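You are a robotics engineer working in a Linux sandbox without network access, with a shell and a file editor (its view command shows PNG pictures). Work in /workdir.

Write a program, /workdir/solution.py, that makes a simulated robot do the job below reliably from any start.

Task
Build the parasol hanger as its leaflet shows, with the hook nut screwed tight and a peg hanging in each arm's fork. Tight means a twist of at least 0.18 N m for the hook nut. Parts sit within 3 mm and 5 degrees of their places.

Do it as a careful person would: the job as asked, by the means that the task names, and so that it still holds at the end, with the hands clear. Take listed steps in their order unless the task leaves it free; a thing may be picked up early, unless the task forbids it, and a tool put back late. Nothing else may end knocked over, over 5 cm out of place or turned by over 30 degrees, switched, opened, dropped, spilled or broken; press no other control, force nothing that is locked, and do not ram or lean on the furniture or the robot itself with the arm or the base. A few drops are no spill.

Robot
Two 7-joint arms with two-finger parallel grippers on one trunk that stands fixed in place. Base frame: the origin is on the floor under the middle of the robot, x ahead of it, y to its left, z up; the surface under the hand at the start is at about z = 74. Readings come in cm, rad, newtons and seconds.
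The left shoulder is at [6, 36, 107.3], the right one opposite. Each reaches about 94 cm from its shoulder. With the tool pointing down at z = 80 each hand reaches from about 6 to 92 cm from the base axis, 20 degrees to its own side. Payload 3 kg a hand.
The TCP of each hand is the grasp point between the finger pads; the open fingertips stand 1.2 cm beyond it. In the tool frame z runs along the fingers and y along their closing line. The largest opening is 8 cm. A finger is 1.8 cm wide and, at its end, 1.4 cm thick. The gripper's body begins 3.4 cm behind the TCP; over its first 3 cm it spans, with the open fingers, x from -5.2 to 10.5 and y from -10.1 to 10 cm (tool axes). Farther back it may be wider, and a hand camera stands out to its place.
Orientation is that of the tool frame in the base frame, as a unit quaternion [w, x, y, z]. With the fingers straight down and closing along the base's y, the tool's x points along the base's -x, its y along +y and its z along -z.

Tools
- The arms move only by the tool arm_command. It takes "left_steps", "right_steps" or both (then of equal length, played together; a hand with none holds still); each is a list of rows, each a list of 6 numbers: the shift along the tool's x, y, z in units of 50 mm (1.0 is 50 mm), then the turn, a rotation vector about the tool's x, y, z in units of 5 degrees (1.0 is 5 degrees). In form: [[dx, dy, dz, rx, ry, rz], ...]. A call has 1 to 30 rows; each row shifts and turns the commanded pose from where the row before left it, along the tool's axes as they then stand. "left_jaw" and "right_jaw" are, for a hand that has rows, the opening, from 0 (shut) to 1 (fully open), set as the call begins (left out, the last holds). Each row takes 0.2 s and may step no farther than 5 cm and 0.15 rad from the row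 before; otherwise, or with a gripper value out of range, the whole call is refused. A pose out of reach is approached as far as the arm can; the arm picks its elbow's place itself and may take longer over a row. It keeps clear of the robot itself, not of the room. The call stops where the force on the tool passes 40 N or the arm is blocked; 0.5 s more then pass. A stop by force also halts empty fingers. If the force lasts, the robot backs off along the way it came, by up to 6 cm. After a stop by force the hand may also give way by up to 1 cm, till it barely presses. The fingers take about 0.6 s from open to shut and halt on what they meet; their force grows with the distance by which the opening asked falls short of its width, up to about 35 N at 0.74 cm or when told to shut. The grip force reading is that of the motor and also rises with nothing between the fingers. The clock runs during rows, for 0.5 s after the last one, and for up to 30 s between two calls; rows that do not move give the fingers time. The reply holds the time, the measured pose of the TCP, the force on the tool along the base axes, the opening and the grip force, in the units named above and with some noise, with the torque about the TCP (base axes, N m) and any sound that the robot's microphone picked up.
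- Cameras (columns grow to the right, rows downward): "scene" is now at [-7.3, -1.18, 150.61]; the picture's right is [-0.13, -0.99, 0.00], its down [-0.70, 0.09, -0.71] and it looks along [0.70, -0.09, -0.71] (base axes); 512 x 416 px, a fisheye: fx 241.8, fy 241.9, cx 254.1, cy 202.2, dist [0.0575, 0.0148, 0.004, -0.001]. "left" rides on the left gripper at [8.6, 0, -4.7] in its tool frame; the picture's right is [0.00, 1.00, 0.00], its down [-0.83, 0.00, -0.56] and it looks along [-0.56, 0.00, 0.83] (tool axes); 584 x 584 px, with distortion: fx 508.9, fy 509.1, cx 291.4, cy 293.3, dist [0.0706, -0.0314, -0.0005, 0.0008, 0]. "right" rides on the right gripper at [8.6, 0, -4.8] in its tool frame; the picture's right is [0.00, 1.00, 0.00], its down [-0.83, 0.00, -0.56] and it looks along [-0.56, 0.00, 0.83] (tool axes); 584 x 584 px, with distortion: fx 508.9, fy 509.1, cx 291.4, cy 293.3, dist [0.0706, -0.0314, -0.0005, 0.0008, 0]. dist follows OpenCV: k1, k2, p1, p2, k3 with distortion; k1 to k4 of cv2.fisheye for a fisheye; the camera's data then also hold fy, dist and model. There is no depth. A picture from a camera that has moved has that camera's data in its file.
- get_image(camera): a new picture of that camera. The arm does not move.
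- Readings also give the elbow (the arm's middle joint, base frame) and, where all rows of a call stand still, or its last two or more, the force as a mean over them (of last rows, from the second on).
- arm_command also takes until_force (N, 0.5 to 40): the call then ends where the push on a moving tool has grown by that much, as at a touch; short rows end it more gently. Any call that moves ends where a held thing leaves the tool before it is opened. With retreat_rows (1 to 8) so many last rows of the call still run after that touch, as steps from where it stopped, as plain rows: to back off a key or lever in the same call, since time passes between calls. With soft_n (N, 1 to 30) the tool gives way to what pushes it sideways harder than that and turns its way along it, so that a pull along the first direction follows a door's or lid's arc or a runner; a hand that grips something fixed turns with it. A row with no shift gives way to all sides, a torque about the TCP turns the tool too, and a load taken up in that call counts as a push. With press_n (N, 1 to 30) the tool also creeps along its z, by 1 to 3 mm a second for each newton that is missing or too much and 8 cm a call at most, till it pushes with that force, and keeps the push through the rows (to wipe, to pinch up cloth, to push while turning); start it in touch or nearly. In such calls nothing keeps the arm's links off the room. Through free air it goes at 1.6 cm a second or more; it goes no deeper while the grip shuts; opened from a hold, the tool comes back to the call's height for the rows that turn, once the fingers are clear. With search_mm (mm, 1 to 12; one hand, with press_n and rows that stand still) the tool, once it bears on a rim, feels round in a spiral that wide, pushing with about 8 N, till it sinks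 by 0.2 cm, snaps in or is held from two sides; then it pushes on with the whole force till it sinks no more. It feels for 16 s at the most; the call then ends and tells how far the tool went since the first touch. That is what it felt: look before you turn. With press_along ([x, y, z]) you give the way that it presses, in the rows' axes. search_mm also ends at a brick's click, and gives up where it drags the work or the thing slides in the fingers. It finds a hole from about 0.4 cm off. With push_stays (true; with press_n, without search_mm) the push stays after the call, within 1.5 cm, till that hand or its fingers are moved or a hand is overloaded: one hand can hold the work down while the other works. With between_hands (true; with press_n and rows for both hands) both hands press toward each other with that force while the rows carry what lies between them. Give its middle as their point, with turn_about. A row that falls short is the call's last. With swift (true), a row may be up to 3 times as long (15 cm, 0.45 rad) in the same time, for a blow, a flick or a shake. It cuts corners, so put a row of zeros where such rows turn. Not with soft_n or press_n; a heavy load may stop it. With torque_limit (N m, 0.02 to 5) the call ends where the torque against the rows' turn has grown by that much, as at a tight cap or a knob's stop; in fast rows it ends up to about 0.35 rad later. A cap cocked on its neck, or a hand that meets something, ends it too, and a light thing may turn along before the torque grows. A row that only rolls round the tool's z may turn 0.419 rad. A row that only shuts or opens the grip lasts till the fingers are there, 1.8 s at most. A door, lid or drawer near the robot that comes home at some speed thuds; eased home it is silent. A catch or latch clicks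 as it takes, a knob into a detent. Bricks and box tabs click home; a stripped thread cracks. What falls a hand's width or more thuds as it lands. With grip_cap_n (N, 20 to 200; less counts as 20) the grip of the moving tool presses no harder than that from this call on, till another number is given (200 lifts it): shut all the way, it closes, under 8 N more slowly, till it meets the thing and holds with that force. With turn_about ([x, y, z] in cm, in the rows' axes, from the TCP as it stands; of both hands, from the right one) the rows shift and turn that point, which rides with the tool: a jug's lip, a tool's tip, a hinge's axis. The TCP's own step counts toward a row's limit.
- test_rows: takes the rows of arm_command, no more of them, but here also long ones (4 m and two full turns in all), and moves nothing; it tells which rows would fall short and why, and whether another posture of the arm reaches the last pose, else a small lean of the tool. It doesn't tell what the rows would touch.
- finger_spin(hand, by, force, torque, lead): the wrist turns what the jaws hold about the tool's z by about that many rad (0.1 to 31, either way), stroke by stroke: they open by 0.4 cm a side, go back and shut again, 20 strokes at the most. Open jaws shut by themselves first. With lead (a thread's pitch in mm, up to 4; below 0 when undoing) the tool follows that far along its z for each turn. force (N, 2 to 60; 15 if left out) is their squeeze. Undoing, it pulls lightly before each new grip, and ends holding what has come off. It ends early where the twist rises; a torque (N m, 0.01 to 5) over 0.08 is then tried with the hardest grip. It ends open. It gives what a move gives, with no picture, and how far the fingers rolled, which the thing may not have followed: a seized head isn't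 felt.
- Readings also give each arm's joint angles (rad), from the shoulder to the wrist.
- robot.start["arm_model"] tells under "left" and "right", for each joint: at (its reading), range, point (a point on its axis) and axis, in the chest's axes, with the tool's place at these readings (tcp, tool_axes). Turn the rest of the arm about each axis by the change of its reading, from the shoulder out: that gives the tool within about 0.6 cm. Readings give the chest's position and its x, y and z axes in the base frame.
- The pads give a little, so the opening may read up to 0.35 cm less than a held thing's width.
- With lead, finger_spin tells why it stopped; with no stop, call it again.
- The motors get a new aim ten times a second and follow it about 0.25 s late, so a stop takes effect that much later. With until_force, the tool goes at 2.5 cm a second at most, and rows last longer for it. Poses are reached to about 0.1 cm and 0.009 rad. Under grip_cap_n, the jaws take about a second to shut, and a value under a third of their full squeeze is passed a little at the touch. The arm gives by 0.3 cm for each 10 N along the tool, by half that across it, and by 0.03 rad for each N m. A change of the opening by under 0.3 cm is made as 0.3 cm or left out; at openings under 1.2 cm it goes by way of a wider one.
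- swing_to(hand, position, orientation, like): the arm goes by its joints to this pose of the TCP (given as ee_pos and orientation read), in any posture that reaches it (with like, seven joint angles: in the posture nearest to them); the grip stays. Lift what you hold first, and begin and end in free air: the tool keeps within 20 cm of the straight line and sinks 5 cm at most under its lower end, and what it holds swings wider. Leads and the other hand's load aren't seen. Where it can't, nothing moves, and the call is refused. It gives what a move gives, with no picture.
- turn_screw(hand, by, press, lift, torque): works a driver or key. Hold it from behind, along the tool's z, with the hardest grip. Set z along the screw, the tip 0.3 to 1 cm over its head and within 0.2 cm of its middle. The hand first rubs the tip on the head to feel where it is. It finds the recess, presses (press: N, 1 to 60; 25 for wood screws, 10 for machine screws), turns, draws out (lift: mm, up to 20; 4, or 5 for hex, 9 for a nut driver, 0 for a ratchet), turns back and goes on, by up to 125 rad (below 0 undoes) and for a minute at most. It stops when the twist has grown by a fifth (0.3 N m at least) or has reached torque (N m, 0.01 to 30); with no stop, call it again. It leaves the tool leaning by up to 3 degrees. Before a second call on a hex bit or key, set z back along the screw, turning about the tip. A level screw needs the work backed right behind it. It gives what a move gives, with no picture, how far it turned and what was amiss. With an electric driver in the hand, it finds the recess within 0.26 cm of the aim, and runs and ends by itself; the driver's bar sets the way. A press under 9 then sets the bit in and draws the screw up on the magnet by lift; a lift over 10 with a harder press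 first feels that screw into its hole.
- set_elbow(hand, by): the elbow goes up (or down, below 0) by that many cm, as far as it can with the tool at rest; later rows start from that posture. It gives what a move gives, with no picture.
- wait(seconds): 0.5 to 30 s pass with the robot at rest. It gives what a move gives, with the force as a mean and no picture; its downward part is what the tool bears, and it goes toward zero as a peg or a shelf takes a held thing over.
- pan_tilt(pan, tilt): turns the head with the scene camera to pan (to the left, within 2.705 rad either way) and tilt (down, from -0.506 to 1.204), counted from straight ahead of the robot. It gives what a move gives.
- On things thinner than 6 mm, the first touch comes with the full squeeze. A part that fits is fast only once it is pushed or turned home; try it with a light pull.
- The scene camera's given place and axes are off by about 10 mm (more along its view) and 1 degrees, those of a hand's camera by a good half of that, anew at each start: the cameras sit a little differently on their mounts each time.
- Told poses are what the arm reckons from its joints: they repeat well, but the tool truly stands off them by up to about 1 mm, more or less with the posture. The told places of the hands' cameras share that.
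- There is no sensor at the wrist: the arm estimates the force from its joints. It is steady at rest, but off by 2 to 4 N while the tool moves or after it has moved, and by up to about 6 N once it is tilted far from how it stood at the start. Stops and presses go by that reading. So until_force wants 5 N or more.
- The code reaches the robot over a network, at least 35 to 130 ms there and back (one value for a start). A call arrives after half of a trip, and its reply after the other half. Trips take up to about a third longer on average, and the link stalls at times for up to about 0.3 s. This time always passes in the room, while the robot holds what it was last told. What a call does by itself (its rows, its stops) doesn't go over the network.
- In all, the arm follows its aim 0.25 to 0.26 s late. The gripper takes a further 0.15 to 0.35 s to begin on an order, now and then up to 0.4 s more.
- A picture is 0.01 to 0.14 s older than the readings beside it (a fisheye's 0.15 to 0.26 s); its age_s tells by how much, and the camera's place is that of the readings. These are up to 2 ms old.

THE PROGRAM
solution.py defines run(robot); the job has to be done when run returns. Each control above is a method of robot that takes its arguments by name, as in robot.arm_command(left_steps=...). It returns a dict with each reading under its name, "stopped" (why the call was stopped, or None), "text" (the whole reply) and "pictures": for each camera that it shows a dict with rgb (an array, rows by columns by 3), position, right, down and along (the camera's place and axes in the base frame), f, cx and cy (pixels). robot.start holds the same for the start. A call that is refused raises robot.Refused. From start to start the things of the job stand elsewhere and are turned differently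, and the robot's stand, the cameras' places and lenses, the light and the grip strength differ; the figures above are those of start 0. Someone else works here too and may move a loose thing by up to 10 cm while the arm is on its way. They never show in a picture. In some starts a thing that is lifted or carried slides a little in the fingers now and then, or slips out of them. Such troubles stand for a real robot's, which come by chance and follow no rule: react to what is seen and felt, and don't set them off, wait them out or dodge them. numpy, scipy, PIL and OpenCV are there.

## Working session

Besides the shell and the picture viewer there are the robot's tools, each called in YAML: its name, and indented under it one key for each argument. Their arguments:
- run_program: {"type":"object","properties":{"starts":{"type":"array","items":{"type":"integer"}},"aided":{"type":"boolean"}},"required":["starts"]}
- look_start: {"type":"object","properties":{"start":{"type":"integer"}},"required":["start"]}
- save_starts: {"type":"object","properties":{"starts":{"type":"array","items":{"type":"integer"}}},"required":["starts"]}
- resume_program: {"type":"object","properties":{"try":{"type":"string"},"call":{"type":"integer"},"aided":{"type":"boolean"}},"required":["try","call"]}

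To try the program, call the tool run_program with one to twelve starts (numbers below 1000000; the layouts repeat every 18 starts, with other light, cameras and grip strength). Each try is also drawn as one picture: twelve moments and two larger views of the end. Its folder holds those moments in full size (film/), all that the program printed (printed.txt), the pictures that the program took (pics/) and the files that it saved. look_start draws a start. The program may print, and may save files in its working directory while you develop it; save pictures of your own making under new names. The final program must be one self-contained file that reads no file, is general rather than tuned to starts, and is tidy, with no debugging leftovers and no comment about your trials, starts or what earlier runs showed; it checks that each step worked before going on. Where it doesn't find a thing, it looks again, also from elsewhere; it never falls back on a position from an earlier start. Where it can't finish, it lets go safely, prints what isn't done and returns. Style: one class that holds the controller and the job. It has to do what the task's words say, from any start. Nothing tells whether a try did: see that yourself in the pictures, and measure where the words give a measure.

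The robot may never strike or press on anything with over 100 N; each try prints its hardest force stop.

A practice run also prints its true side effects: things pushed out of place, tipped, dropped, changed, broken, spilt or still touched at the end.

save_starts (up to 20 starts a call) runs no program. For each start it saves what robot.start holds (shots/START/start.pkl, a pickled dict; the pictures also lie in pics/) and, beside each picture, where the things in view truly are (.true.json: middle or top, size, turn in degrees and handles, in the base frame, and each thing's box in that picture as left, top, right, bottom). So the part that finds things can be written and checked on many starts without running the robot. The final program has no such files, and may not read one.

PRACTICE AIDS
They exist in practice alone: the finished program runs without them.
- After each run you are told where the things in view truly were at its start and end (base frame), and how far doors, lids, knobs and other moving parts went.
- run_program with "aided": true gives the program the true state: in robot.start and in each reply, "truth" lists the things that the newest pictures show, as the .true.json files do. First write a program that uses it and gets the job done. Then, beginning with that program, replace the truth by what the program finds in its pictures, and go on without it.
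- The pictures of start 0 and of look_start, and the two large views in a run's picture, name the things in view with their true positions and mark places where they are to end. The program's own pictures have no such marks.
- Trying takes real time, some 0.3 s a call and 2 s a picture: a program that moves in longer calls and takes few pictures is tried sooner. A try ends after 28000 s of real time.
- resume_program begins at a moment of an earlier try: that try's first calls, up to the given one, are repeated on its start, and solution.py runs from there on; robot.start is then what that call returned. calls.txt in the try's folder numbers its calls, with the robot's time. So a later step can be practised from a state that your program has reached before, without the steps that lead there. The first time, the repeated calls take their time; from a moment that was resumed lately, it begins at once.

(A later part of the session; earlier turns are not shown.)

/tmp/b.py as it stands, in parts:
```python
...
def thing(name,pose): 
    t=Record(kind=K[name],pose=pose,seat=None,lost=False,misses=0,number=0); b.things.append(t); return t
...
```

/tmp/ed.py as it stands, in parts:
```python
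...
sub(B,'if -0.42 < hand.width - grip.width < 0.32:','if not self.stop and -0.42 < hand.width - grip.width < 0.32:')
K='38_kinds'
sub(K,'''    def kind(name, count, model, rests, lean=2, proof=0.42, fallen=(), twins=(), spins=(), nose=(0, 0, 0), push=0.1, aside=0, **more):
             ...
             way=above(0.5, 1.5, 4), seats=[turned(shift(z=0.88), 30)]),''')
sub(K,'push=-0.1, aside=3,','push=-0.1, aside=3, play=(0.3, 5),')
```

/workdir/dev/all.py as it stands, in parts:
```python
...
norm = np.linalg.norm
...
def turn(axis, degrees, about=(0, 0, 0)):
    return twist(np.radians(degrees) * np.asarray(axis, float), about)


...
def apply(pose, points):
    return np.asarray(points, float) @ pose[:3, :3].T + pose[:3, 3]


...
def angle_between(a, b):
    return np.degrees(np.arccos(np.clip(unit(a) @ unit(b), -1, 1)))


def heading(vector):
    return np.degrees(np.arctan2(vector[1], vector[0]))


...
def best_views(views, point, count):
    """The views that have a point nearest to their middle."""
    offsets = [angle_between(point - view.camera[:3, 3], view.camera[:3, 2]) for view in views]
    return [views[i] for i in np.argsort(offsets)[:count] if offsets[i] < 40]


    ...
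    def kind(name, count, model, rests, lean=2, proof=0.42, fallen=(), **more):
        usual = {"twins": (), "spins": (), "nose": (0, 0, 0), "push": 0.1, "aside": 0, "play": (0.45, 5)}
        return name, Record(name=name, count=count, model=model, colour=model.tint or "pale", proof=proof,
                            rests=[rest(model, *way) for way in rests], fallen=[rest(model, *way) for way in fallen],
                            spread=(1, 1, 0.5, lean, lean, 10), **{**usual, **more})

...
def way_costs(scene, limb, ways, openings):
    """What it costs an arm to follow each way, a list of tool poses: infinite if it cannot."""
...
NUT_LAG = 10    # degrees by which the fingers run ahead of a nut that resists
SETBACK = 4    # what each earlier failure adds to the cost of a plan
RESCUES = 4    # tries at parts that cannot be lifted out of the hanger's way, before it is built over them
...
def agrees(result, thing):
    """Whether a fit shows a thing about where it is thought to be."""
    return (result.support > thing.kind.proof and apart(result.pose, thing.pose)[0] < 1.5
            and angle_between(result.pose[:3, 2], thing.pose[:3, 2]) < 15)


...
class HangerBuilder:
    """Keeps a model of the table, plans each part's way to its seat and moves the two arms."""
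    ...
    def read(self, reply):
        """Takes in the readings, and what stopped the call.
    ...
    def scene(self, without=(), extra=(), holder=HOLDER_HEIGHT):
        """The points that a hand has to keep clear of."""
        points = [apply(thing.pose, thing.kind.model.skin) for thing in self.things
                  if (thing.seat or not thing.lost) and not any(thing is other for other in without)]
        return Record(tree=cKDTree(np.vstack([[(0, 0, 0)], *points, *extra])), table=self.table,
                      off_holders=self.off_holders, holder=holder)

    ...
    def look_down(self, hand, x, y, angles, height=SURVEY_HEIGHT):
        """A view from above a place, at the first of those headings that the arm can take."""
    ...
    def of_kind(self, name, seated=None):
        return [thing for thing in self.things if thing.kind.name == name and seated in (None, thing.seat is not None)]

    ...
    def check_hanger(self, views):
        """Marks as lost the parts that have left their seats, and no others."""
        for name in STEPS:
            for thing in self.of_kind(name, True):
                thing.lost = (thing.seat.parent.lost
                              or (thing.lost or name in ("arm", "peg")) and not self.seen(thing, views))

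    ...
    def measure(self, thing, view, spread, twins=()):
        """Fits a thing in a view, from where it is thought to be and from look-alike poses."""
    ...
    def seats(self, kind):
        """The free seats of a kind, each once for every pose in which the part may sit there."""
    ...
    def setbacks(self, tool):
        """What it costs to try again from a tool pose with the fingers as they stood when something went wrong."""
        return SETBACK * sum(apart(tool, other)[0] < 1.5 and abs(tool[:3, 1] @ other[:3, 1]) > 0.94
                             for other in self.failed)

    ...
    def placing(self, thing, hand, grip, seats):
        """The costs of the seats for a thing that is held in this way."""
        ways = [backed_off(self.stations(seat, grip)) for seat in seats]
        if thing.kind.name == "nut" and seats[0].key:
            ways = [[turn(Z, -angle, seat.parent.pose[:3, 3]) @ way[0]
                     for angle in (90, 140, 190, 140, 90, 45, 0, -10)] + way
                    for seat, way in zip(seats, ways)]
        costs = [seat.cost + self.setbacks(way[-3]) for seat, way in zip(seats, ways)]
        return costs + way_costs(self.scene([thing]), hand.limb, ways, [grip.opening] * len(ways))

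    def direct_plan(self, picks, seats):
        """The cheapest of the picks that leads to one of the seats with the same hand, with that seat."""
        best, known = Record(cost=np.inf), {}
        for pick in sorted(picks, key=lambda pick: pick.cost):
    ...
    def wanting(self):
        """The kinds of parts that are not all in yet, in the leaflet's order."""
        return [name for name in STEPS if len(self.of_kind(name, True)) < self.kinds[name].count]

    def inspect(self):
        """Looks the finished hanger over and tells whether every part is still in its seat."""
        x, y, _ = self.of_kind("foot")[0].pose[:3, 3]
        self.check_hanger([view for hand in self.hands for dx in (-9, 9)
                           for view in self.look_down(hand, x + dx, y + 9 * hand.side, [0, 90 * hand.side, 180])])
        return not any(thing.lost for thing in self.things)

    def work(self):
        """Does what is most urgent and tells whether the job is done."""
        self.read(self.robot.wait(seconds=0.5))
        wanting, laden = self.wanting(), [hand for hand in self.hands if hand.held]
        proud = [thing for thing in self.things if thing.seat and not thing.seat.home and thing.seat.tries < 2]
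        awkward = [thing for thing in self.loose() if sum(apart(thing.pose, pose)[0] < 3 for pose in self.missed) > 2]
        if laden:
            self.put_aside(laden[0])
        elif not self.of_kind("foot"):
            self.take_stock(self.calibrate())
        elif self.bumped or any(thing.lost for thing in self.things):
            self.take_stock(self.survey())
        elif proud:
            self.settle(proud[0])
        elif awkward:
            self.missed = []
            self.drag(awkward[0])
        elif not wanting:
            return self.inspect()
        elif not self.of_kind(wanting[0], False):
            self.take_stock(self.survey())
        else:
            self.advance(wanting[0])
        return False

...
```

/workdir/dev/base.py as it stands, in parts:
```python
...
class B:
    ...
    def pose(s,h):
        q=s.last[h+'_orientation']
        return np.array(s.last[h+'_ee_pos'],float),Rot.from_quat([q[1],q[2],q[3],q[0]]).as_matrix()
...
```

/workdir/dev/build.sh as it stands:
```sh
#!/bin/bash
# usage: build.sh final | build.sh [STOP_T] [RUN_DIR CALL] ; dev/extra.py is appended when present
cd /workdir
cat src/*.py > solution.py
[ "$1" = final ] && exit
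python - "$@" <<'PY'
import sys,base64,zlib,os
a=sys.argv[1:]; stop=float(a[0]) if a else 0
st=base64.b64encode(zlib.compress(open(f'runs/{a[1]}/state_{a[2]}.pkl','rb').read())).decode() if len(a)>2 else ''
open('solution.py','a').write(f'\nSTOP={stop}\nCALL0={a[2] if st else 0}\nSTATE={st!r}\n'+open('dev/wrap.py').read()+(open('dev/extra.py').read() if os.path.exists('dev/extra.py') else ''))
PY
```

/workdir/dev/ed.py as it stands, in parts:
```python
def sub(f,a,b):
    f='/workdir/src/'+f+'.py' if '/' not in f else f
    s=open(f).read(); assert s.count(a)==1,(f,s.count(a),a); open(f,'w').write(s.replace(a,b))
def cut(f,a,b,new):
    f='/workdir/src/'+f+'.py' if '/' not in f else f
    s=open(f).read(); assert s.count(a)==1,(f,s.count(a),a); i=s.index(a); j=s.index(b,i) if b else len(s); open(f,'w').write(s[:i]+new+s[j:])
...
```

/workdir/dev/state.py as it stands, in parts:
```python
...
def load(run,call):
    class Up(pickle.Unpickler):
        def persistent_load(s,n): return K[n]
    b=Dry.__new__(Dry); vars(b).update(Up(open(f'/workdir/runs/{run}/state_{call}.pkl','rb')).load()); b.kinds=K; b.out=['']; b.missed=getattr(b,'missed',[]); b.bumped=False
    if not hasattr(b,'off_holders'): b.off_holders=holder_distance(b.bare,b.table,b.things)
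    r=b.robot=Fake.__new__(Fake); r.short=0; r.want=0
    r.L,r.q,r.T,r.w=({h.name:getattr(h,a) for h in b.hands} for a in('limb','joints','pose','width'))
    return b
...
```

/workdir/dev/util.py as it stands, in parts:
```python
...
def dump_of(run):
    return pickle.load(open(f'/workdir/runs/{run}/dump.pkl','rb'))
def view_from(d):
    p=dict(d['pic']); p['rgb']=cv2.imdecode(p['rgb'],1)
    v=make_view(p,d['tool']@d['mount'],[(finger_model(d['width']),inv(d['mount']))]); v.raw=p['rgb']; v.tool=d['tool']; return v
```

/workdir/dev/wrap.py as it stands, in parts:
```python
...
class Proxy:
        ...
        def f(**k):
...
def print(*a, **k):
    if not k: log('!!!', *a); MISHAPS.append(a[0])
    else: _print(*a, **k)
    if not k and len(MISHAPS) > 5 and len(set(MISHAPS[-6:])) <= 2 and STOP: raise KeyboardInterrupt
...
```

```bash
cd /workdir && sed -n 80,140p dev/wrap.py; cat dev/refit.py | head -30; sed -n 1,127p src/35_search.py
```

```text
        return f(self, *a, **k)
    setattr(HangerBuilder, name, g)
checkpointed('work')
_print = print
def print(*a, **k):
    if not k: log('!!!', *a); MISHAPS.append(a[0])
    else: _print(*a, **k)
    if not k and len(MISHAPS) > 5 and len(set(MISHAPS[-6:])) <= 2 and STOP: raise KeyboardInterrupt
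def run(robot):
    global LOG
    LOG = open('log.txt', 'w'); t0 = time.time()
    try:
        if STATE:
            b = HangerBuilder.__new__(HangerBuilder); b.robot = Proxy(robot); b.kinds = make_kinds()
            load_state(b, zlib.decompress(base64.b64decode(STATE)))
            b.robot.h = 'left'
            b.used_spots = getattr(b, 'used_spots', []); b.cleared = getattr(b, 'cleared', 0); b.missed = getattr(b, 'missed', []); b.bumped = getattr(b, 'bumped', False); b.rescues = getattr(b, 'rescues', 0)
            if not hasattr(b, 'off_holders'): b.off_holders = holder_distance(b.bare, b.table, b.things)
            b.read(b.robot.wait(seconds=0.5))
            RESUME(b)
        else:
            b = HangerBuilder(Proxy(robot)); b.robot.h = 'left'; MAIN(b)
    except BaseException:
        log(traceback.format_exc()); _print(traceback.format_exc().strip().split('\n')[-1][:150])
    log('END real %.0f cpu %.0f' % (time.time() - t0, time.process_time()))
    for t in b.things: log('  ', describe(t), t.seat is not None, t.lost, t.seat and t.seat.home)
    pickle.dump(dict(fits=FITS, views=VIEWS), open('dump.pkl', 'wb'))
def MAIN(b): b.build()
def RESUME(b): b.build()
"""refit.py KIND RUN... : runs measure() again on the dumped views"""
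exec(open('/workdir/dev/util.py').read()); K=make_kinds()
b=HangerBuilder.__new__(HangerBuilder); b.table=74.05
for run in sys.argv[2:]:
    d=dump_of(run); out=[]
    for f in d['fits']:
        k=K[f['kind']]; pick=not f['held'] and tuple(f['spread'])==k.spread
        if f['held'] or not eval(sys.argv[1]): continue
        v=view_from(d['views'][f['views'][0]]); b.things=[Record(kind=K[n],pose=T,lost=False) for n,T in f['others']]
        r=b.measure(Record(kind=k,pose=f['before']),v,f['spread'],k.twins if pick else ())
        if abs(r.support-f['support'])>.03 or not close(r.pose,f['pose'],.1,2): out.append('%d %s %.2f>%.2f (%.2f %.0f)'%(f['call'],k.name,f['support'],r.support,*apart(r.pose,f['pose'])))
    print(run,'; '.join(out),flush=True)
# ---------------------------------------------------------------- finding things on the table

CELL = 0.3
GROUND = np.moveaxis(np.mgrid[20:106:CELL, -70:70:CELL], 0, -1)    # the part of the table within the arms' reach


def rest(model, tilt, step=15, period=360, mark=None):
    """A way to lie on the table, with the mark that shows it from above at each heading."""
    mark = [apply(tilt, piece) for piece in mark or model.pieces]
    low, high = np.vstack(mark).min(axis=0), np.vstack(mark).max(axis=0)
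    middle, floor = (low + high) / 2, apply(tilt, model.corners)[:, 2].min()
    half = int((norm(high[:2] - low[:2]) / 2 + 2) / CELL)
    headings, stencils = np.arange(0, period, step), []
    for angle in headings:
        blank = np.ones((2 * half + 1,) * 2, np.uint8)
        for piece in mark:
            cells = apply(turn(Z, angle), piece - middle)[:, 1::-1] / CELL + half
            cv2.fillConvexPoly(blank, cv2.convexHull(np.int32(16 * cells)), 0, shift=4)
        away = cv2.distanceTransform(blank, cv2.DIST_L2, 3) * CELL
        inside, halo = away == 0, (away > 0.55) & (away < 1.6)
        stencils.append(np.float32(inside / inside.sum() - halo / halo.sum()))
    return Record(pose=shift(-middle[0], -middle[1], -floor) @ tilt, height=middle[2] - floor,
                  headings=headings, stencils=stencils)


def levelled(kind, pose):
    """A pose tipped about the thing's middle into the nearest of its ways to rest."""
    up = max((way.pose[2, :3] for way in kind.rests + kind.fallen), key=lambda up: up @ pose[2, :3])
    return twist(np.cross(pose[:3, :3] @ up, Z), apply(pose, kind.model.middle)) @ pose


def plan_view(views, images, weights, height):
    """The weighted mean of images, one for each view, as seen from above on a level plane."""
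    points = np.column_stack([GROUND.reshape(-1, 2), np.full(GROUND.size // 2, height)])
    total, sum_of_weights = np.zeros(GROUND.shape[:2], np.float32), 1e-3
    for view, image, weight in zip(views, images, weights):
        pixels, depths = project(view, points)
        seen = in_picture(view, pixels, depths).reshape(total.shape)
        pixels = pixels.reshape(GROUND.shape)
        weight = seen * pick_values(weight, pixels / 4)
        total += weight * pick_values(cv2.GaussianBlur(image, (0, 0), 1), pixels)
        sum_of_weights = sum_of_weights + weight
    nearby = cv2.GaussianBlur(total, (0, 0), 10) / cv2.GaussianBlur(sum_of_weights, (0, 0), 10)
    return (total + 0.1 * nearby) / (sum_of_weights + 0.1), sum_of_weights > 0.5


def open_ground(view, table, others):
    """A quarter-size mask of where a view shows neither the fingers nor those other things."""
    pixels = np.mgrid[:view.size[0]:4, :view.size[1]:4].T
    free = unhidden(view, on_plane(view, pixels.reshape(-1, 2), table), others).reshape(pixels.shape[:2])
    return cv2.erode(np.float32(free), np.ones((3, 3)))


def best_views(views, point, count):
    """The views that have a point nearest to their middle."""
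    offsets = [angle_between(point - view.camera[:3, 3], view.camera[:3, 2]) for view in views]
    return [views[i] for i in np.argsort(offsets)[:count] if offsets[i] < 40]


def search(views, kind, rests, count, table, known, rigour=1.0):
    """The poses of up to count things of a kind that rest in those ways, besides the known things.

    rigour is the share of the kind's usual proof that is asked for.
    """
    others = [(thing.kind.model, thing.pose) for thing in known]
    alike = [pair for pair, thing in zip(others, known)
             if kind.colour in (thing.kind.colour, "pale") or thing.kind.name == "leaflet"]
    masks = [open_ground(view, table, alike) for view in views]
    tries, found = [], []
    scores = np.empty((sum(len(way.headings) for way in rests), *GROUND.shape[:2]), np.float16)
    for way in rests:
        colour, seen = plan_view(views, [view.tints[kind.colour] for view in views], masks, table + way.height)
        for angle, stencil in zip(way.headings, way.stencils):
            scores[len(tries)] = seen * cv2.filter2D(colour, -1, stencil, borderType=cv2.BORDER_REPLICATE)
            tries.append((way, angle))
    peaks = np.float32(scores.max(axis=0))
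    for _ in range(2 * count + 8):
        cell = np.unravel_index(peaks.argmax(), peaks.shape)
        sure = [result.peak for result in found if result.support > 1.3 * kind.proof]
        if peaks[cell] < (0.75 * min(sure) if len(sure) >= count else 0.12):
            break
        near = tuple(slice(max(c - 8, 0), c + 9) for c in cell)
        local, spots = scores[:, near[0], near[1]].reshape(len(tries), -1), GROUND[near].reshape(-1, 2)
        best, guesses = local.max(axis=1), []
        for i in np.argsort(-best):
            way, angle = tries[i]
            rivals = [(a, score) for w, a, score, _ in guesses if w is way]
            if best[i] > 0.4 * peaks[cell] and all(abs(a - angle) > 14 and best[i] > 0.75 * score
                                                   for a, score in rivals):
                guesses.append((way, angle, best[i],
                                shift(*spots[local[i].argmax()], table) @ turn(Z, angle) @ way.pose))
        chosen = best_views(views, np.r_[GROUND[cell], table + guesses[0][0].height], 4)
        rough = [fit(chosen[:2], kind.model, guess, kind.spread, others, spacing=5) for *_, guess in guesses]
        rough.sort(key=lambda result: -result.merit)
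        result = best_of(fit(chosen, kind.model, result.pose, kind.spread, others, reach=6) for result in rough[:3])
        taken = np.r_[GROUND[cell], table][None]
        if result.support > rigour * kind.proof and result.count > 40:
            taken = np.vstack([taken, apply(result.pose, kind.model.skin)])
            if all(overlap(kind.model, result.pose, earlier.pose) < 0.25 for earlier in found):
                result.peak = peaks[cell]
                found.append(result)
                others.append((kind.model, result.pose))
        peaks[cKDTree(taken[:, :2]).query(GROUND, distance_upper_bound=2)[0] < 2] = 0
    return [result.pose for result in sorted(found, key=lambda result: -result.support)[:count]]


def find_leaflet(views, model, table):
    """The leaflet's pose, from the long pale edge on which it stands, or None."""
    masks = [open_ground(view, table, ()) for view in views]
    pale = plan_view(views, [view.tints["pale"] for view in views], masks, table)[0]
    best, guess = 0.3, None
    for angle in range(-40, 41, 4):
        depth, across = np.moveaxis(np.mgrid[-80:81, -80:81].T.swapaxes(0, 1) * CELL @ turn(Z, angle)[:2, :2], -1, 0)
        sheet = (depth > 0) & (depth < 4) & (np.abs(across) < 21)
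        border = (depth > -3) & (depth < 4) & (np.abs(across) < 25) & ~sheet
        score = cv2.filter2D(pale, -1, np.float32(sheet / sheet.sum() - border / border.sum()),
                             borderType=cv2.BORDER_CONSTANT)
        if score.max() > best:
            best, guess = score.max(), shift(*GROUND.reshape(-1, 2)[score.argmax()], table) @ turn(Z, angle)
    return guess if guess is None else fit(views, model, guess, (1, 1, 0.02, 0.02, 0.02, 3), reach=14, spacing=6).pose


def overlap(model, pose, other):
    """The share of a model's skin at one pose that lies on or in the same model at another."""
    return np.mean(depth_in(model, apply(inv(other) @ pose, model.skin[::3])) > -0.3)
```

```bash
cd /workdir && export OMP_NUM_THREADS=1 OPENBLAS_NUM_THREADS=1 && cat > dev/insp.py <<'EOF'
"""insp.py RUN... : how well the final inspection's views tell each peg's turn"""
exec(open('/workdir/dev/state.py').read())
for run in A:
    d=dump_of(run); calls=sorted(int(f.split('_')[-1][:-4]) for f in glob.glob(f'/workdir/runs/{run}/state_*.pkl'))
    b=load(run,calls[-1])
    if b.wanting(): print(run,'not finished'); continue
    raw=[v for v in d['views'] if v['call']>calls[-1]]; V=[view_from(v) for v in raw]
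    T=[t for v in raw for t in v['truth'] or [] if 'peg' in t['name']]
    out=[]
    for p in b.of_kind('peg',True):
        c=apply(p.pose,p.kind.model.middle); tt=[t for t in T if norm(np.array(t['centre'])-c)<1.5]
        home=p.seat.parent.pose@p.seat.offset
        true='?' if not tt else round(([tt[-1][k] for k in tt[-1] if 'turn' in k or 'yaw' in k][0]-heading(home[:3,0])+90)%180-90)
        ms=[]; t0=time.process_time()
        for v in best_views(V,c,4):
            r=b.measure(p,v,(0.4,0.4,0.4,2,2,15),[turn(Z,a) for a in(-25,25)])
            ms.append((round((heading(r.pose[:3,0])-heading(home[:3,0])+90)%180-90),round(float(np.degrees(r.covariance[5,5]**.5)),1),round(float(r.support),2),r.count))
        print(run,'true',true,ms,'%.1fs'%(time.process_time()-t0),flush=True)
EOF
python dev/insp.py 029_start82 029_start97 030_start120 026_start91 2>&1 | tail -40
```

```text
0.803065299987793
029_start82 true 1 [(0, 0.6, 1.0, 100), (0, 0.6, 1.0, 100), (0, 0.6, 1.0, 100), (0, 0.6, 1.0, 100)] 0.0s
029_start82 true ? [(0, 0.6, 1.0, 100), (0, 0.6, 1.0, 100), (0, 0.6, 1.0, 100), (0, 0.6, 1.0, 100)] 0.0s
029_start82 true 1 [(1, 0.6, 1.0, 100), (1, 0.6, 1.0, 100), (1, 0.6, 1.0, 100), (1, 0.6, 1.0, 100)] 0.0s
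029_start82 true ? [(-1, 0.6, 1.0, 100), (-1, 0.6, 1.0, 100), (-1, 0.6, 1.0, 100), (-1, 0.6, 1.0, 100)] 0.0s
029_start82 true 22 [(0, 0.6, 1.0, 100), (0, 0.6, 1.0, 100), (0, 0.6, 1.0, 100), (0, 0.6, 1.0, 100)] 0.0s
029_start82 true 2 [(0, 0.6, 1.0, 100), (0, 0.6, 1.0, 100), (0, 0.6, 1.0, 100), (0, 0.6, 1.0, 100)] 0.0s
029_start82 true -2 [(-1, 0.6, 1.0, 100), (-1, 0.6, 1.0, 100), (-1, 0.6, 1.0, 100), (-1, 0.6, 1.0, 100)] 0.0s
029_start82 true 0 [(-1, 0.6, 1.0, 100), (-1, 0.6, 1.0, 100), (-1, 0.6, 1.0, 100), (-1, 0.6, 1.0, 100)] 0.0s
029_start97 true 1 [(1, 0.6, 1.0, 100), (1, 0.6, 1.0, 100), (1, 0.6, 1.0, 100), (1, 0.6, 1.0, 100)] 0.0s
029_start97 true 0 [(0, 0.6, 1.0, 100), (0, 0.6, 1.0, 100), (0, 0.6, 1.0, 100), (0, 0.6, 1.0, 100)] 0.0s
029_start97 true -7 [(0, 0.6, 1.0, 100), (0, 0.6, 1.0, 100), (0, 0.6, 1.0, 100), (0, 0.6, 1.0, 100)] 0.0s
029_start97 true -1 [(0, 0.6, 1.0, 100), (0, 0.6, 1.0, 100), (0, 0.6, 1.0, 100), (0, 0.6, 1.0, 100)] 0.0s
029_start97 true -1 [(0, 0.6, 1.0, 100), (0, 0.6, 1.0, 100), (0, 0.6, 1.0, 100), (0, 0.6, 1.0, 100)] 0.0s
029_start97 true ? [(0, 0.6, 1.0, 100), (0, 0.6, 1.0, 100), (0, 0.6, 1.0, 100), (0, 0.6, 1.0, 100)] 0.0s
029_start97 true ? [(0, 0.6, 1.0, 100), (0, 0.6, 1.0, 100), (0, 0.6, 1.0, 100), (0, 0.6, 1.0, 100)] 0.0s
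029_start97 true 4 [(5, 0.6, 1.0, 100), (5, 0.6, 1.0, 100), (5, 0.6, 1.0, 100), (5, 0.6, 1.0, 100)] 0.0s
030_start120 true 1 [(-1, 0.6, 1.0, 100), (-1, 0.6, 1.0, 100), (-1, 0.6, 1.0, 100), (-1, 0.6, 1.0, 100)] 0.0s
030_start120 true ? [(-1, 0.6, 1.0, 100), (-1, 0.6, 1.0, 100), (-1, 0.6, 1.0, 100), (-1, 0.6, 1.0, 100)] 0.0s
030_start120 true 0 [(-1, 0.6, 1.0, 100), (-1, 0.6, 1.0, 100), (-1, 0.6, 1.0, 100), (-1, 0.6, 1.0, 100)] 0.0s
030_start120 true 0 [(0, 0.6, 1.0, 100), (0, 0.6, 1.0, 100), (0, 0.6, 1.0, 100), (0, 0.6, 1.0, 100)] 0.0s
030_start120 true 2 [(0, 0.6, 1.0, 100), (0, 0.6, 1.0, 100), (0, 0.6, 1.0, 100), (0, 0.6, 1.0, 100)] 0.0s
030_start120 true ? [(-1, 0.6, 1.0, 100), (-1, 0.6, 1.0, 100), (-1, 0.6, 1.0, 100), (-1, 0.6, 1.0, 100)] 0.0s
030_start120 true 0 [(-1, 0.6, 1.0, 100), (-1, 0.6, 1.0, 100), (-1, 0.6, 1.0, 100), (-1, 0.6, 1.0, 100)] 0.0s
030_start120 true 0 [(3, 0.6, 1.0, 100), (3, 0.6, 1.0, 100), (3, 0.6, 1.0, 100), (3, 0.6, 1.0, 100)] 0.0s
026_start91 true -1 [(-1, 0.6, 1.0, 100), (-1, 0.6, 1.0, 100), (-1, 0.6, 1.0, 100), (-1, 0.6, 1.0, 100)] 0.0s
026_start91 true ? [(0, 0.6, 1.0, 100), (0, 0.6, 1.0, 100), (0, 0.6, 1.0, 100), (0, 0.6, 1.0, 100)] 0.0s
026_start91 true 0 [(0, 0.6, 1.0, 100), (0, 0.6, 1.0, 100), (0, 0.6, 1.0, 100), (0, 0.6, 1.0, 100)] 0.0s
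026_start91 true ? [(0, 0.6, 1.0, 100), (0, 0.6, 1.0, 100), (0, 0.6, 1.0, 100), (0, 0.6, 1.0, 100)] 0.0s
026_start91 true 0 [(0, 0.6, 1.0, 100), (0, 0.6, 1.0, 100), (0, 0.6, 1.0, 100), (0, 0.6, 1.0, 100)] 0.0s
026_start91 true 0 [(0, 0.6, 1.0, 100), (0, 0.6, 1.0, 100), (0, 0.6, 1.0, 100), (0, 0.6, 1.0, 100)] 0.0s
026_start91 true -3 [(0, 0.6, 1.0, 100), (0, 0.6, 1.0, 100), (0, 0.6, 1.0, 100), (0, 0.6, 1.0, 100)] 0.0s
026_start91 true 0 [(-2, 0.6, 1.0, 100), (-2, 0.6, 1.0, 100), (-2, 0.6, 1.0, 100), (-2, 0.6, 1.0, 100)] 0.0s
```

```bash
cd /workdir && export OMP_NUM_THREADS=1 OPENBLAS_NUM_THREADS=1 && sed -i 's/r=b.measure(p,v,/r=HangerBuilder.measure(b,p,v,/' dev/insp.py && python dev/insp.py 029_start82 029_start97 030_start120 026_start91 2>&1 | tail -40
```

```text
1.123952865600586
029_start82 true 1 [(0, 2.6, 0.64, 91), (2, 3.4, 0.44, 100), (0, 15.0, 0.0, 0), (1, 5.9, 0.84, 8)] 1.2s
029_start82 true ? [(-3, 6.2, 0.56, 47), (1, 2.1, 0.51, 89), (-3, 2.0, 0.52, 102), (1, 3.2, 0.41, 36)] 1.6s
029_start82 true 1 [(-12, 8.6, 0.51, 51), (-1, 1.8, 0.68, 104), (3, 1.7, 0.55, 99), (-1, 2.2, 0.4, 53)] 1.3s
029_start82 true ? [(3, 3.1, 0.44, 94), (-4, 3.2, 0.56, 92), (-4, 5.9, 0.79, 11), (-1, 15.0, 0.0, 0)] 0.8s
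029_start82 true 22 [(1, 10.3, 0.49, 44), (27, 1.5, 0.53, 71), (22, 2.2, 0.56, 110), (20, 1.5, 0.58, 79)] 1.4s
029_start82 true 2 [(0, 3.7, 0.52, 88), (5, 2.9, 0.52, 100), (0, 15.0, 0.0, 0), (0, 15.0, 0.0, 0)] 0.8s
029_start82 true -2 [(1, 7.6, 0.56, 47), (-4, 1.6, 0.56, 86), (-1, 1.4, 0.69, 80), (1, 1.9, 0.44, 55)] 1.3s
029_start82 true 0 [(-5, 3.0, 0.53, 89), (2, 2.6, 0.52, 94), (-1, 15.0, 0.0, 0), (-1, 15.0, 0.0, 0)] 0.8s
029_start97 true 1 [(5, 9.1, 0.4, 43), (-1, 1.8, 0.59, 97), (3, 1.4, 0.7, 95), (-1, 1.6, 0.4, 56)] 1.6s
029_start97 true 0 [(0, 8.9, 0.53, 42), (-1, 1.5, 0.61, 97), (1, 1.4, 0.68, 80), (-4, 5.6, 0.28, 22)] 1.3s
029_start97 true -7 [(6, 3.4, 0.51, 52), (-5, 1.9, 0.64, 92), (-10, 1.6, 0.62, 105), (4, 1.5, 0.7, 55)] 1.3s
029_start97 true -1 [(0, 10.1, 0.61, 42), (-2, 1.7, 0.61, 120), (0, 1.4, 0.76, 82), (-3, 3.2, 0.63, 38)] 1.4s
029_start97 true -1 [(5, 3.2, 0.52, 86), (-3, 2.6, 0.57, 101), (0, 15.0, 0.0, 0), (0, 15.0, 0.0, 0)] 1.0s
029_start97 true ? [(-5, 3.0, 0.52, 93), (2, 2.9, 0.5, 98), (0, 15.0, 0.0, 0), (0, 15.0, 0.0, 0)] 1.0s
029_start97 true ? [(-6, 3.3, 0.41, 92), (3, 2.7, 0.57, 83), (0, 15.0, 0.0, 0), (0, 15.0, 0.0, 0)] 0.9s
029_start97 true 4 [(2, 2.4, 0.53, 102), (6, 3.5, 0.54, 74), (5, 15.0, 0.0, 0), (5, 15.0, 0.0, 0)] 0.8s
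030_start120 true 1 [(-1, 3.8, 0.52, 74), (5, 3.0, 0.52, 106), (-1, 15.0, 0.0, 0), (-2, 5.8, 0.85, 14)] 1.2s
030_start120 true ? [(-5, 5.0, 0.46, 73), (3, 2.8, 0.52, 108), (-3, 7.7, 0.8, 6), (-1, 6.0, 0.8, 8)] 0.9s
030_start120 true 0 [(-2, 8.2, 0.52, 47), (-3, 1.5, 0.61, 81), (-2, 1.7, 0.51, 93), (-1, 15.0, 0.0, 0)] 1.0s
030_start120 true 0 [(-4, 3.9, 0.48, 86), (2, 3.1, 0.5, 89), (0, 15.0, 0.0, 0), (0, 15.0, 0.0, 0)] 0.7s
030_start120 true 2 [(0, 3.6, 0.45, 52), (2, 1.7, 0.53, 91), (3, 1.6, 0.63, 92), (1, 4.2, 0.22, 41)] 1.4s
030_start120 true ? [(-9, 5.2, 0.4, 56), (0, 1.5, 0.65, 87), (3, 1.4, 0.6, 90), (-1, 15.0, 0.0, 0)] 1.1s
030_start120 true 0 [(9, 5.5, 0.52, 51), (3, 1.6, 0.63, 94), (1, 1.5, 0.62, 108), (3, 1.6, 0.34, 58)] 1.5s
030_start120 true 0 [(-5, 3.2, 0.55, 80), (3, 2.8, 0.53, 91), (3, 6.6, 0.71, 10), (3, 15.0, 0.0, 0)] 0.8s
026_start91 true -1 [(-5, 6.0, 0.59, 53), (0, 1.6, 0.69, 104), (0, 1.6, 0.61, 98), (-1, 5.1, 0.51, 49)] 1.4s
026_start91 true ? [(1, 7.6, 0.46, 44), (-1, 1.6, 0.61, 101), (4, 1.7, 0.59, 97), (30, 2.9, 0.77, 40)] 1.3s
026_start91 true 0 [(1, 9.2, 0.62, 43), (1, 1.8, 0.69, 105), (-2, 1.7, 0.62, 94), (-2, 1.6, 0.71, 64)] 1.5s
026_start91 true ? [(2, 8.7, 0.59, 46), (2, 1.4, 0.75, 77), (0, 1.4, 0.64, 98), (0, 3.9, 0.6, 58)] 1.3s
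026_start91 true 0 [(-3, 3.0, 0.58, 76), (3, 2.8, 0.52, 97), (0, 15.0, 0.0, 0), (0, 15.0, 0.0, 0)] 0.9s
026_start91 true 0 [(0, 2.3, 0.54, 94), (-2, 3.0, 0.55, 99), (0, 15.0, 0.0, 0), (0, 15.0, 0.0, 0)] 0.9s
026_start91 true -3 [(-5, 3.5, 0.57, 79), (-2, 3.2, 0.57, 105), (0, 15.0, 0.0, 0), (0, 15.0, 0.0, 0)] 0.8s
026_start91 true 0 [(2, 3.0, 0.56, 82), (-3, 3.2, 0.46, 102), (-2, 15.0, 0.0, 0), (2, 7.1, 0.86, 8)] 0.8s
```

```bash
cd /workdir && export OMP_NUM_THREADS=1 OPENBLAS_NUM_THREADS=1 && cat src/00_head.py | sed -n 1,84p && cat dev/ed.py && cat dev/plan.py
```

```text
"""Builds the parasol hanger: post, hub, eight arms, locking disc, hook nut and eight pegs.

Lengths are in cm and poses are 4 x 4 matrices in the base frame unless said otherwise. Parts are
located by fitting their models to the edges in the hand cameras' pictures, and every move is
checked against a model of what stands on the table.
"""
from itertools import compress, product, takewhile
from types import SimpleNamespace as Record

import cv2
import numpy as np
from scipy.optimize import least_squares
from scipy.spatial import ConvexHull, cKDTree
from scipy.spatial.transform import Rotation

X, Y, Z = np.eye(3)
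inv = np.linalg.inv
norm = np.linalg.norm


# ---------------------------------------------------------------- geometry

def shift(x=0.0, y=0.0, z=0.0):
    pose = np.eye(4)
    pose[:3, 3] = x, y, z
    return pose


def twist(rotvec, about=(0, 0, 0)):
    """The turn by a rotation vector (rad) about a point."""
    pose = np.eye(4)
    pose[:3, :3] = cv2.Rodrigues(np.asarray(rotvec, float))[0]
    pose[:3, 3] = about - pose[:3, :3] @ about
    return pose


def turn(axis, degrees, about=(0, 0, 0)):
    return twist(np.radians(degrees) * np.asarray(axis, float), about)


def frame(origin, axes):
    pose = shift(*origin)
    left, _, right = np.linalg.svd(np.asarray(axes, float))
    pose[:3, :3] = left @ right
    return pose


def apply(pose, points):
    return np.asarray(points, float) @ pose[:3, :3].T + pose[:3, 3]


def unit(vectors):
    return vectors / np.maximum(norm(vectors, axis=-1, keepdims=True), 1e-12)


def rotvec_of(pose):
    return Rotation.from_matrix(pose[:3, :3]).as_rotvec()


def angle_between(a, b):
    return np.degrees(np.arccos(np.clip(unit(a) @ unit(b), -1, 1)))


def heading(vector):
    return np.degrees(np.arctan2(vector[1], vector[0]))


def blend(a, b, share):
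    """The pose that lies that share of the straight way from a to b."""
    pose = a @ twist(share * rotvec_of(inv(a) @ b))
    pose[:3, 3] = a[:3, 3] + share * (b[:3, 3] - a[:3, 3])
    return pose


def apart(a, b):
    """Distance (cm) and angle (degrees) between two poses."""
    return norm(a[:3, 3] - b[:3, 3]), np.degrees(norm(rotvec_of(inv(a) @ b)))


def close(a, b, distance, angle):
    """Whether two poses lie within that distance (cm) and angle (degrees) of each other."""
    return np.all(np.less(apart(a, b), (distance, angle)))


def sub(f,a,b):
    f='/workdir/src/'+f+'.py' if '/' not in f else f
    s=open(f).read(); assert s.count(a)==1,(f,s.count(a),a); open(f,'w').write(s.replace(a,b))
def cut(f,a,b,new):
    f='/workdir/src/'+f+'.py' if '/' not in f else f
    s=open(f).read(); assert s.count(a)==1,(f,s.count(a),a); i=s.index(a); j=s.index(b,i) if b else len(s); open(f,'w').write(s[:i]+new+s[j:])
B='60_builder'
"""kinematic dry run of the planner on the surveyed layouts"""
__name__='x'; exec(open('dev/det.py').read())
import os
class Fake:
    class Refused(Exception): pass
    def __init__(s,start):
        s.start=start; chest=frame(start['chest position'],np.transpose(start['chest axes']))
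        s.L={h:make_limb(start['arm_model'][h],chest) for h in('left','right')}; s.q={h:s.L[h].at.copy() for h in s.L}; s.T={h:s.L[h].tool for h in s.L}; s.w={h:8 for h in s.L}; s.short=0
    def reply(s):
        r=dict(stopped=None,text='',t=0)
        for h in s.L:
            *x,w=Rotation.from_matrix(s.T[h][:3,:3]).as_quat()
            r.update({h+'_orientation':[w,*x],h+'_ee_pos':s.T[h][:3,3],h+'_joint angles':s.q[h],h+'_gripper_width':s.w[h],h+'_force':[0,0,0],h+'_ft_torque':[0,0,0]})
        return r
    def wait(s,**k): return s.reply()
    def swing_to(s,hand,position,orientation,like):
        s.T[hand]=frame(position,Rotation.from_quat([*orientation[1:],orientation[0]]).as_matrix()); s.q[hand]=np.array(like); return s.reply()
    def arm_command(s,**k):
        for h in s.L:
            for r in k.get(h+'_steps',[]): s.T[h]=s.T[h]@shift(*(5*np.array(r[:3])))@twist(np.radians(5)*np.array(r[3:]))
            if h+'_steps' in k:
                q,ok=solve_joints(s.L[h],s.T[h][None],s.q[h][None],20); s.q[h]=q[0]; s.short+=not ok[0]
            if h+'_jaw' in k: s.w[h]=8*k[h+'_jaw'] or s.want
        return s.reply()
class Dry(HangerBuilder):
    def look(s,h): return Record(camera=h.pose@h.mount)
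    def measure(s,t,*a,**k): return Record(pose=t.pose,support=1,count=100,covariance=1e-4*np.eye(6))
    def measure_lying(s,t,v): return s.measure(t)
    def grasp(s,h,t,g,o): s.robot.want=g.width-.1; return super().grasp(h,t,g,o)
    def measure_load(s,*a): return Record(count=0)
    def tighten(s,h): pass
    def fetch(s,p,seats):
        s.out.append(f"{p.thing.kind.name[:2]}{p.hand.name[0].upper()}{'>' if p.passing else ''}{'~' if apart(p.grip.pose,p.grip.entry)[1]>3 else ''}{p.cost:.0f}{'!' if getattr(p,'doubt',0) else ''}"); return super().fetch(p,seats)
    def set_down(s,h,p): s.out[-1]+='*'; return super().set_down(h,p)
    def take_route(s,h,g,r):
        if g is not s.goal: s.out[-1]+='d'; dump(s,f'/tmp/route{n}.pkl',(h.name,s.goal))
        return super().take_route(h,g,r)
def dump(b,f,more=None):
    class Pk(pickle.Pickler):
        def persistent_id(s,o): return o.name if isinstance(o,Record) and hasattr(o,'rests') else None
    Pk(open(f,'wb')).dump(({k:v for k,v in vars(b).items() if k not in('kinds','robot')},vars(b.robot),more))
def undump(f):
    class Up(pickle.Unpickler):
        def persistent_load(s,n): return K[n]
    v,r,more=Up(open(f,'rb')).load(); b=Dry.__new__(Dry); vars(b).update(v); b.kinds=K; b.robot=Fake.__new__(Fake); vars(b.robot).update(r); return b,more
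for n in map(int,sys.argv[1:]):
    d,V=views_of(n); t=time.time(); b=Dry(Fake(d['start'])); b.out=['']
    b.things=[Record(kind=b.kinds[k],pose=b.grounded(b.kinds[k],p),seat=None,lost=False,misses=0,number=next(b.numbers)) for k,p in pickle.load(open(f'dev/found{n}.pkl','rb'))]; b.bare=bare_ground(V,74.,b.things); b.off_holders=holder_distance(b.bare,74.,b.things)
    try:
        for name in STEPS:
            if name in('post','hub'): b.out.append('left=%s'%[t.kind.name for t in b.clear_way()])
            while b.of_kind(name,False) and len(b.out)<40: b.add(name)
    except RuntimeError as e:
        dump(b,f'/tmp/fail{n}.pkl',name)
        import traceback; b.out.append(str([f.name+str(f.lineno) for f in traceback.extract_tb(e.__traceback__)][2:]))
        b.out.append('FAIL '+str(e)+str([t.pose[:3,3].round() for t in b.of_kind(name,False)]))
    print(n,' '.join(b.out),f'{time.time()-t:.0f}s short',b.robot.short,flush=True)
    if os.environ.get('WHY') and 'FAIL' in b.out[-1]:
        for th in b.of_kind(name,False):
            sc=b.scene([th]); print('  ',name,th.pose[:3,3].round(),'head',round(heading(th.pose[:3,0])),'picks',len(b.carrying_picks(th)),'spots',len(b.spots(th,np.eye(4))))
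            rows=[]
            for h in b.hands:
                G=th.kind.grips+carrying_grips(th,SKEWS[::3])
                for gi,g in enumerate(G):
                    W=np.array(backed_off([o@th.pose@g.entry for o in [np.eye(4),*LIFT]])); q,c=postures(h.limb,W[:1])
                    if not np.isfinite(c[0]): continue
                    q,ok=solve_joints(h.limb,W,np.tile(q,(5,1)),20)
                    tr=np.array([tool_room(sc,w,g.opening) for w in W]); lr=limb_room(sc,h.limb,q)
                    rows.append((min(tr.min(),lr.min())-5*(not ok.all()),h.name,gi<len(th.kind.grips),round(angle_between(W[0][:3,2],-Z)),round(heading(W[0][:3,0])),tr.round(1),lr.round(1),ok.all()))
            for r in sorted(rows,key=lambda r:-r[0])[:2]: print('      ',*r[1:])
```

```bash
cd /workdir && export OMP_NUM_THREADS=1 OPENBLAS_NUM_THREADS=1 && python - <<'EOF'
exec(open('dev/ed.py').read())
sub(B,'''        costs = [seat.cost + self.setbacks(way[-3]) for seat, way in zip(seats, ways)]
        return costs + way_costs(self.scene([thing]), hand.limb, ways, [grip.opening] * len(ways))
''','''        costs = [seat.cost + self.setbacks(way[-3]) for seat, way in zip(seats, ways)]
        if thing.kind.name == "peg" and seats[0].key:    # from over its arm, the camera sees too little of a peg
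            costs = [cost + 2 * (angle_between(way[0][:2, 0], seat.parent.pose[:2, 0]) > 165)
                     for cost, seat, way in zip(costs, seats, ways)]
        return costs + way_costs(self.scene([thing]), hand.limb, ways, [grip.opening] * len(ways))
''')
cut(B,'    def inspect(self):','    def work(self):','''    def proud(self):
        """The parts that are in their seats but not home, and worth another try."""
        return [thing for thing in self.things if thing.seat and not thing.seat.home and thing.seat.tries < 2]

    def check_turn(self, peg, views):
        """Notes a hanging peg as not home if its two clearest views show it turned about its stem."""
        home, twins = peg.seat.parent.pose @ peg.seat.offset, [turn(Z, angle) for angle in (-60, -30, 30, 60)]
        results = sorted((self.measure(peg, view, (0.4, 0.4, 0.4, 2, 2, 15), twins)
                          for view in best_views(views, peg.pose[:3, 3], 4)), key=lambda result: -result.merit)[:2]
        if results and all(agrees(result, peg) and angle_between(result.pose[:2, 0], home[:2, 0]) > PEG_TURN
                           for result in results):
            peg.pose, peg.seat.home = results[0].pose, False

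    def inspect(self):
        """Looks the finished hanger over and tells whether nothing is left to do."""
        x, y, _ = self.of_kind("foot")[0].pose[:3, 3]
        views = [view for hand in self.hands for dx in (-9, 9)
                 for view in self.look_down(hand, x + dx, y + 9 * hand.side, [0, 90 * hand.side, 180])]
        for peg in self.of_kind("peg"):
            self.check_turn(peg, views)
        self.check_hanger(views)
        return not any(thing.lost for thing in self.things) and not self.proud()

''')
sub(B,'''        wanting, laden = self.wanting(), [hand for hand in self.hands if hand.held]
        proud = [thing for thing in self.things if thing.seat and not thing.seat.home and thing.seat.tries < 2]
''','''        wanting, proud, laden = self.wanting(), self.proud(), [hand for hand in self.hands if hand.held]
''')
sub(B,'''SETBACK = 4 ''','''PEG_TURN = 7    # degrees by which a well hung peg may seem to be turned in a view from afar
SETBACK = 4 ''')
sub('38_kinds','play=(0.3, 5)','play=(0.3, 6)')
EOF
cat > dev/insp.py <<'EOF'
"""insp.py RUN... : which pegs the final inspection would call turned"""
exec(open('/workdir/dev/state.py').read())
for run in A:
  try:
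    d=dump_of(run); calls=sorted(int(f.split('_')[-1][:-4]) for f in glob.glob(f'/workdir/runs/{run}/state_*.pkl'))
    b=load(run,calls[-1]); b.__class__=HangerBuilder
    if b.wanting(): print(run,'not finished'); continue
    raw=[v for v in d['views'] if v['call']>calls[-1]]; V=[view_from(v) for v in raw]
    T=[t for v in raw for t in v['truth'] or [] if 'peg' in t['name']]
    out=[]; t0=time.process_time()
    for p in b.of_kind('peg',True):
        c=apply(p.pose,p.kind.model.middle); tt=[t for t in T if norm(np.array(t['centre'])-c)<1.5]
        home=p.seat.parent.pose@p.seat.offset; R=[]
        b.measure=lambda *a:R.append(HangerBuilder.measure(b,*a)) or R[-1]
        true='?' if not tt else round(([tt[-1][k] for k in tt[-1] if 'turn' in k or 'yaw' in k][0]-heading(home[:3,0])+90)%180-90)
        b.check_turn(p,V)
        out.append('%s:%s%s'%(true,'/'.join('%.0f'%((heading(r.pose[:3,0])-heading(home[:3,0])+180)%360-180) for r in sorted(R,key=lambda r:-r.merit)[:2]),'' if p.seat.home else '!!'))
    print(run,*out,'%.0fs'%(time.process_time()-t0),flush=True)
  except Exception as e: print(run,repr(e)[:80])
EOF
dev/build.sh final; (python dev/insp.py $(cd runs; ls -d 029_* 026_*) > /tmp/i1.txt 2>&1 &  python dev/insp.py $(cd runs; ls -d 030_* 025_*) > /tmp/i2.txt 2>&1; wait); cat /tmp/i1.txt /tmp/i2.txt
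```

```text
1.1534199714660645
026_start70 -1:1/-4 ?:-2/4 1:1/3 0:-0/-2 0:-1/2 ?:1/1 -1:0/-2 1:-2/3 18s
026_start73 not finished
026_start74 not finished
026_start77 -1:-2/1 0:1/-2 ?:-1/-0 1:-9/3 ?:0/0 0:1/-3 0:-5/3 0:1/0 15s
026_start85 -1:-1/-4 0:-8/2 ?:-0/-0 -1:-3/-3 -1:2/-2 -1:-5/2 ?:-0/2 0:1/1 13s
026_start87 ?:-3/2 ?:0/-6 1:-1/5 -1:-0/-2 0:-1/2 -2:-6/3 -1:3/-2 -1:-0/-1 14s
026_start88 ?:3/4 1:-0/1 2:-3/3 ?:1/-5 1:1/6 0:-1/1 0:6/-3 0:-3/4 14s
026_start91 -1:0/0 ?:-1/4 0:1/-2 ?:2/-0 0:-3/3 0:-2/0 -3:-2/-5 0:2/-3 13s
029_start106 not finished
029_start72 -2:-1/-3 0:-2/2 0:-6/1 0:0/-1 ?:-3/-0 ?:2/-1 -2:-3/-1 0:3/-7 13s
029_start81 -2:-1/0 ?:-1/-1 ?:1/-4 -1:-0/0 1:3/5 0:0/-5 0:-2/3 0:0/-1 14s
029_start82 1:-0/2 ?:-3/1 1:-1/3 ?:-4/3 22:22/27!! 2:5/-0 -2:-1/-4 0:-5/2 14s
029_start84 -1:1/-5 0:2/-2 0:0/1 ?:-4/2 0:-1/4 ?:-1/2 -1:2/2 -2:-4/4 15s
029_start92 ?:-2/-0 0:-4/2 ?:-3/1 -1:4/-6 0:2/-5 0:-1/-2 1:-5/4 2:4/0 16s
029_start93 0:1/0 0:-0/-3 0:-5/2 0:-0/9 ?:0/-5 -1:-3/0 ?:1/-2 1:-2/3 18s
029_start97 1:3/-1 0:1/-1 -7:-10/-5 -1:0/-2 -1:-3/5 ?:-5/2 ?:3/-6 4:2/6 17s
1.0175018310546875
025_start55 not finished
025_start56 ?:-7/-4 0:-3/3 ?:2/2 0:-7/4 0:-1/2 2:4/1 1:0/2 0:1/3 18s
025_start59 1:-3/2 -1:-3/1 2:2/-5 0:1/4 1:0/-4 ?:1/8 ?:3/-5 1:-1/-0 16s
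025_start63 ?:-3/1 ?:4/-6 1:2/-0 0:-2/0 0:-3/3 0:-6/4 1:-1/1 1:-6/6 14s
025_start65 ?:1/-6 1:-6/4 0:-1/-1 0:-2/1 0:2/-4 ?:-1/2 0:-2/-3 0:1/-3 13s
025_start67 ?:-2/-1 0:0/1 ?:-2/-0 2:4/-7 1:4/1 1:-1/-4 1:-6/3 1:1/-0 15s
025_start68 1:1/-0 ?:-1/-2 1:5/-1 0:2/-5 ?:1/2 -1:-2/2 -3:-5/-1 0:-7/4 13s
025_start69 -1:-2/0 ?:-2/1 ?:1/-9 -1:-1/-1 -1:-1/2 0:-0/6 1:-2/6 0:-3/1 14s
030_start112 0:-3/1 ?:6/-4 1:2/-3 0:-1/-0 0:1/-2 0:3/1 -1:-1/-0 0:1/2 14s
030_start114 2:2/3 0:9/1 -1:-1/1 -1:1/-3 -1:3/-3 1:-1/3 ?:1/2 ?:-0/1 15s
030_start116 2:1/1 ?:1/-1 0:-0/1 1:-1/2 0:3/-12 ?:1/-1 -1:-1/-2 1:0/3 14s
030_start119 0:1/-1 ?:-1/3 ?:2/-4 3:2/3 0:2/-3 -1:-1/-2 -1:-2/-1 2:1/8 14s
030_start120 1:-1/-2 ?:3/-5 0:-3/-2 0:2/-4 2:3/2 ?:-0/3 0:1/3 0:3/-5 14s
030_start122 -1:0/-2 -1:-2/0 -1:1/-7 ?:-5/2 -1:-3/-1 -1:-3/4 -2:-7/3 1:1/-1 17s
030_start124 2:14/-4 ?:2/-3 -1:0/-1 0:-3/3 0:0/-0 ?:0/0 0:-2/6 -1:-4/-2 21s
030_start125 ?:-1/4 0:4/-2 1:4/-5 2:-0/4 1:1/1 2:0/4 ?:2/1 1:-1/1 17s
```

```bash
cd /workdir && export OMP_NUM_THREADS=1 OPENBLAS_NUM_THREADS=1 && ls runs/029_start82 | grep state | sed 's/state_//;s/.pkl//' | sort -n | tail -3; (python dev/plan.py 15 > /tmp/p1.txt 2>&1 & python dev/plan.py 13 > /tmp/p2.txt 2>&1; wait); cat /tmp/p1.txt /tmp/p2.txt
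```

```text
808
835
869
0.9766426086425781
15  diR1* arR2* arR2* nuL>5* arL4* peR5* left=[] poL0 arR5* left=[] huL3 arR0 arL0 arR0 arR0 arR0 arR0 arR0 arR1 diR3 nuL0 peL0 peR1 peR1 peR4 peR4 peR4 peR6 peR6 83s short 0
0.836524486541748
13  arL1* arL2* arL3* nuR>~9* diL17* left=[] poL1 left=[] huL3 arR0 arR0 arL0 arR0 arR0 arR1 arR2 arR4d diL3 nuL1* nuR0 peR1 peR0 peR1 peR1 peR5 peR5 peR6 peR12 116s short 0
```

```bash
cd /workdir && dev/build.sh 0 029_start82 869
```

```text
(no output)
```

resume_program:
  try: "runs/029_start82"
  call: 869
  aided: true

```text
start 82: the program ran to its end; ended at 1773 s after 61 calls; force stops 0; side effects: none; picture: runs/035_start82/film.png
truly, at the start (base frame, cm): parasol post middle [73.0, 24.6, 83.1], turned -42.0 degrees; parasol hub middle [37.3, 18.5, 75.2], turned -90.0 degrees; locking disc middle [76.2, 6.1, 74.4], turned 83.0 degrees; parasol arm middle [37.6, 34.6, 75.1], turned 10.0 degrees; hanging peg middle [68.2, -17.9, 78.6], turned -71.0 degrees; parasol arm middle [45.5, 27.9, 75.4], turned -178.0 degrees; hanging peg middle [69.6, -21.9, 78.6], turned -71.0 degrees; parasol arm middle [82.2, 31.5, 75.1], turned 15.0 degrees; hanging peg middle [70.9, -25.8, 78.6], turned -71.0 degrees; parasol arm middle [37.2, 3.8, 75.1], turned -100.0 degrees; hanging peg middle [72.3, -29.8, 78.6], turned -71.0 degrees; parasol arm middle [42.8, 6.4, 75.1], turned -96.0 degrees; hanging peg middle [72.4, -16.5, 78.6], turned -71.0 degrees; parasol arm middle [47.2, -24.3, 75.9], turned 111.0 degrees; hanging peg middle [73.7, -20.4, 78.6], turned -71.0 degrees; parasol arm middle [47.4, -15.9, 75.9], turned -67.0 degrees
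truly, at the end (base frame, cm): parasol post middle [61.0, 6.0, 84.3], turned 91.0 degrees; parasol hub middle [61.0, 6.0, 90.2], turned -90.0 degrees; locking disc middle [61.1, 6.0, 91.8], turned -142.0 degrees; parasol arm middle [67.2, 12.0, 90.5], turned 45.0 degrees; hanging peg middle [50.8, -3.7, 88.9], turned -136.0 degrees; parasol arm middle [61.2, 14.6, 90.5], turned 89.0 degrees; hanging peg middle [61.3, 20.3, 88.9], turned -91.0 degrees; parasol arm middle [69.6, 5.8, 90.5], turned -1.0 degrees; hanging peg middle [71.2, -4.3, 88.9], turned 135.0 degrees; parasol arm middle [52.5, 6.2, 90.5], turned 179.0 degrees; hanging peg middle [46.9, 6.3, 88.9], turned -2.0 degrees; parasol arm middle [54.8, 0.1, 90.5], turned -137.0 degrees; hanging peg middle [75.3, 5.7, 88.8], turned -1.0 degrees; parasol arm middle [55.1, 12.2, 90.5], turned 134.0 degrees; hanging peg middle [71.2, 16.1, 88.9], turned -137.0 degrees; parasol arm middle [61.0, -2.6, 90.5], turned -90.0 degrees
```

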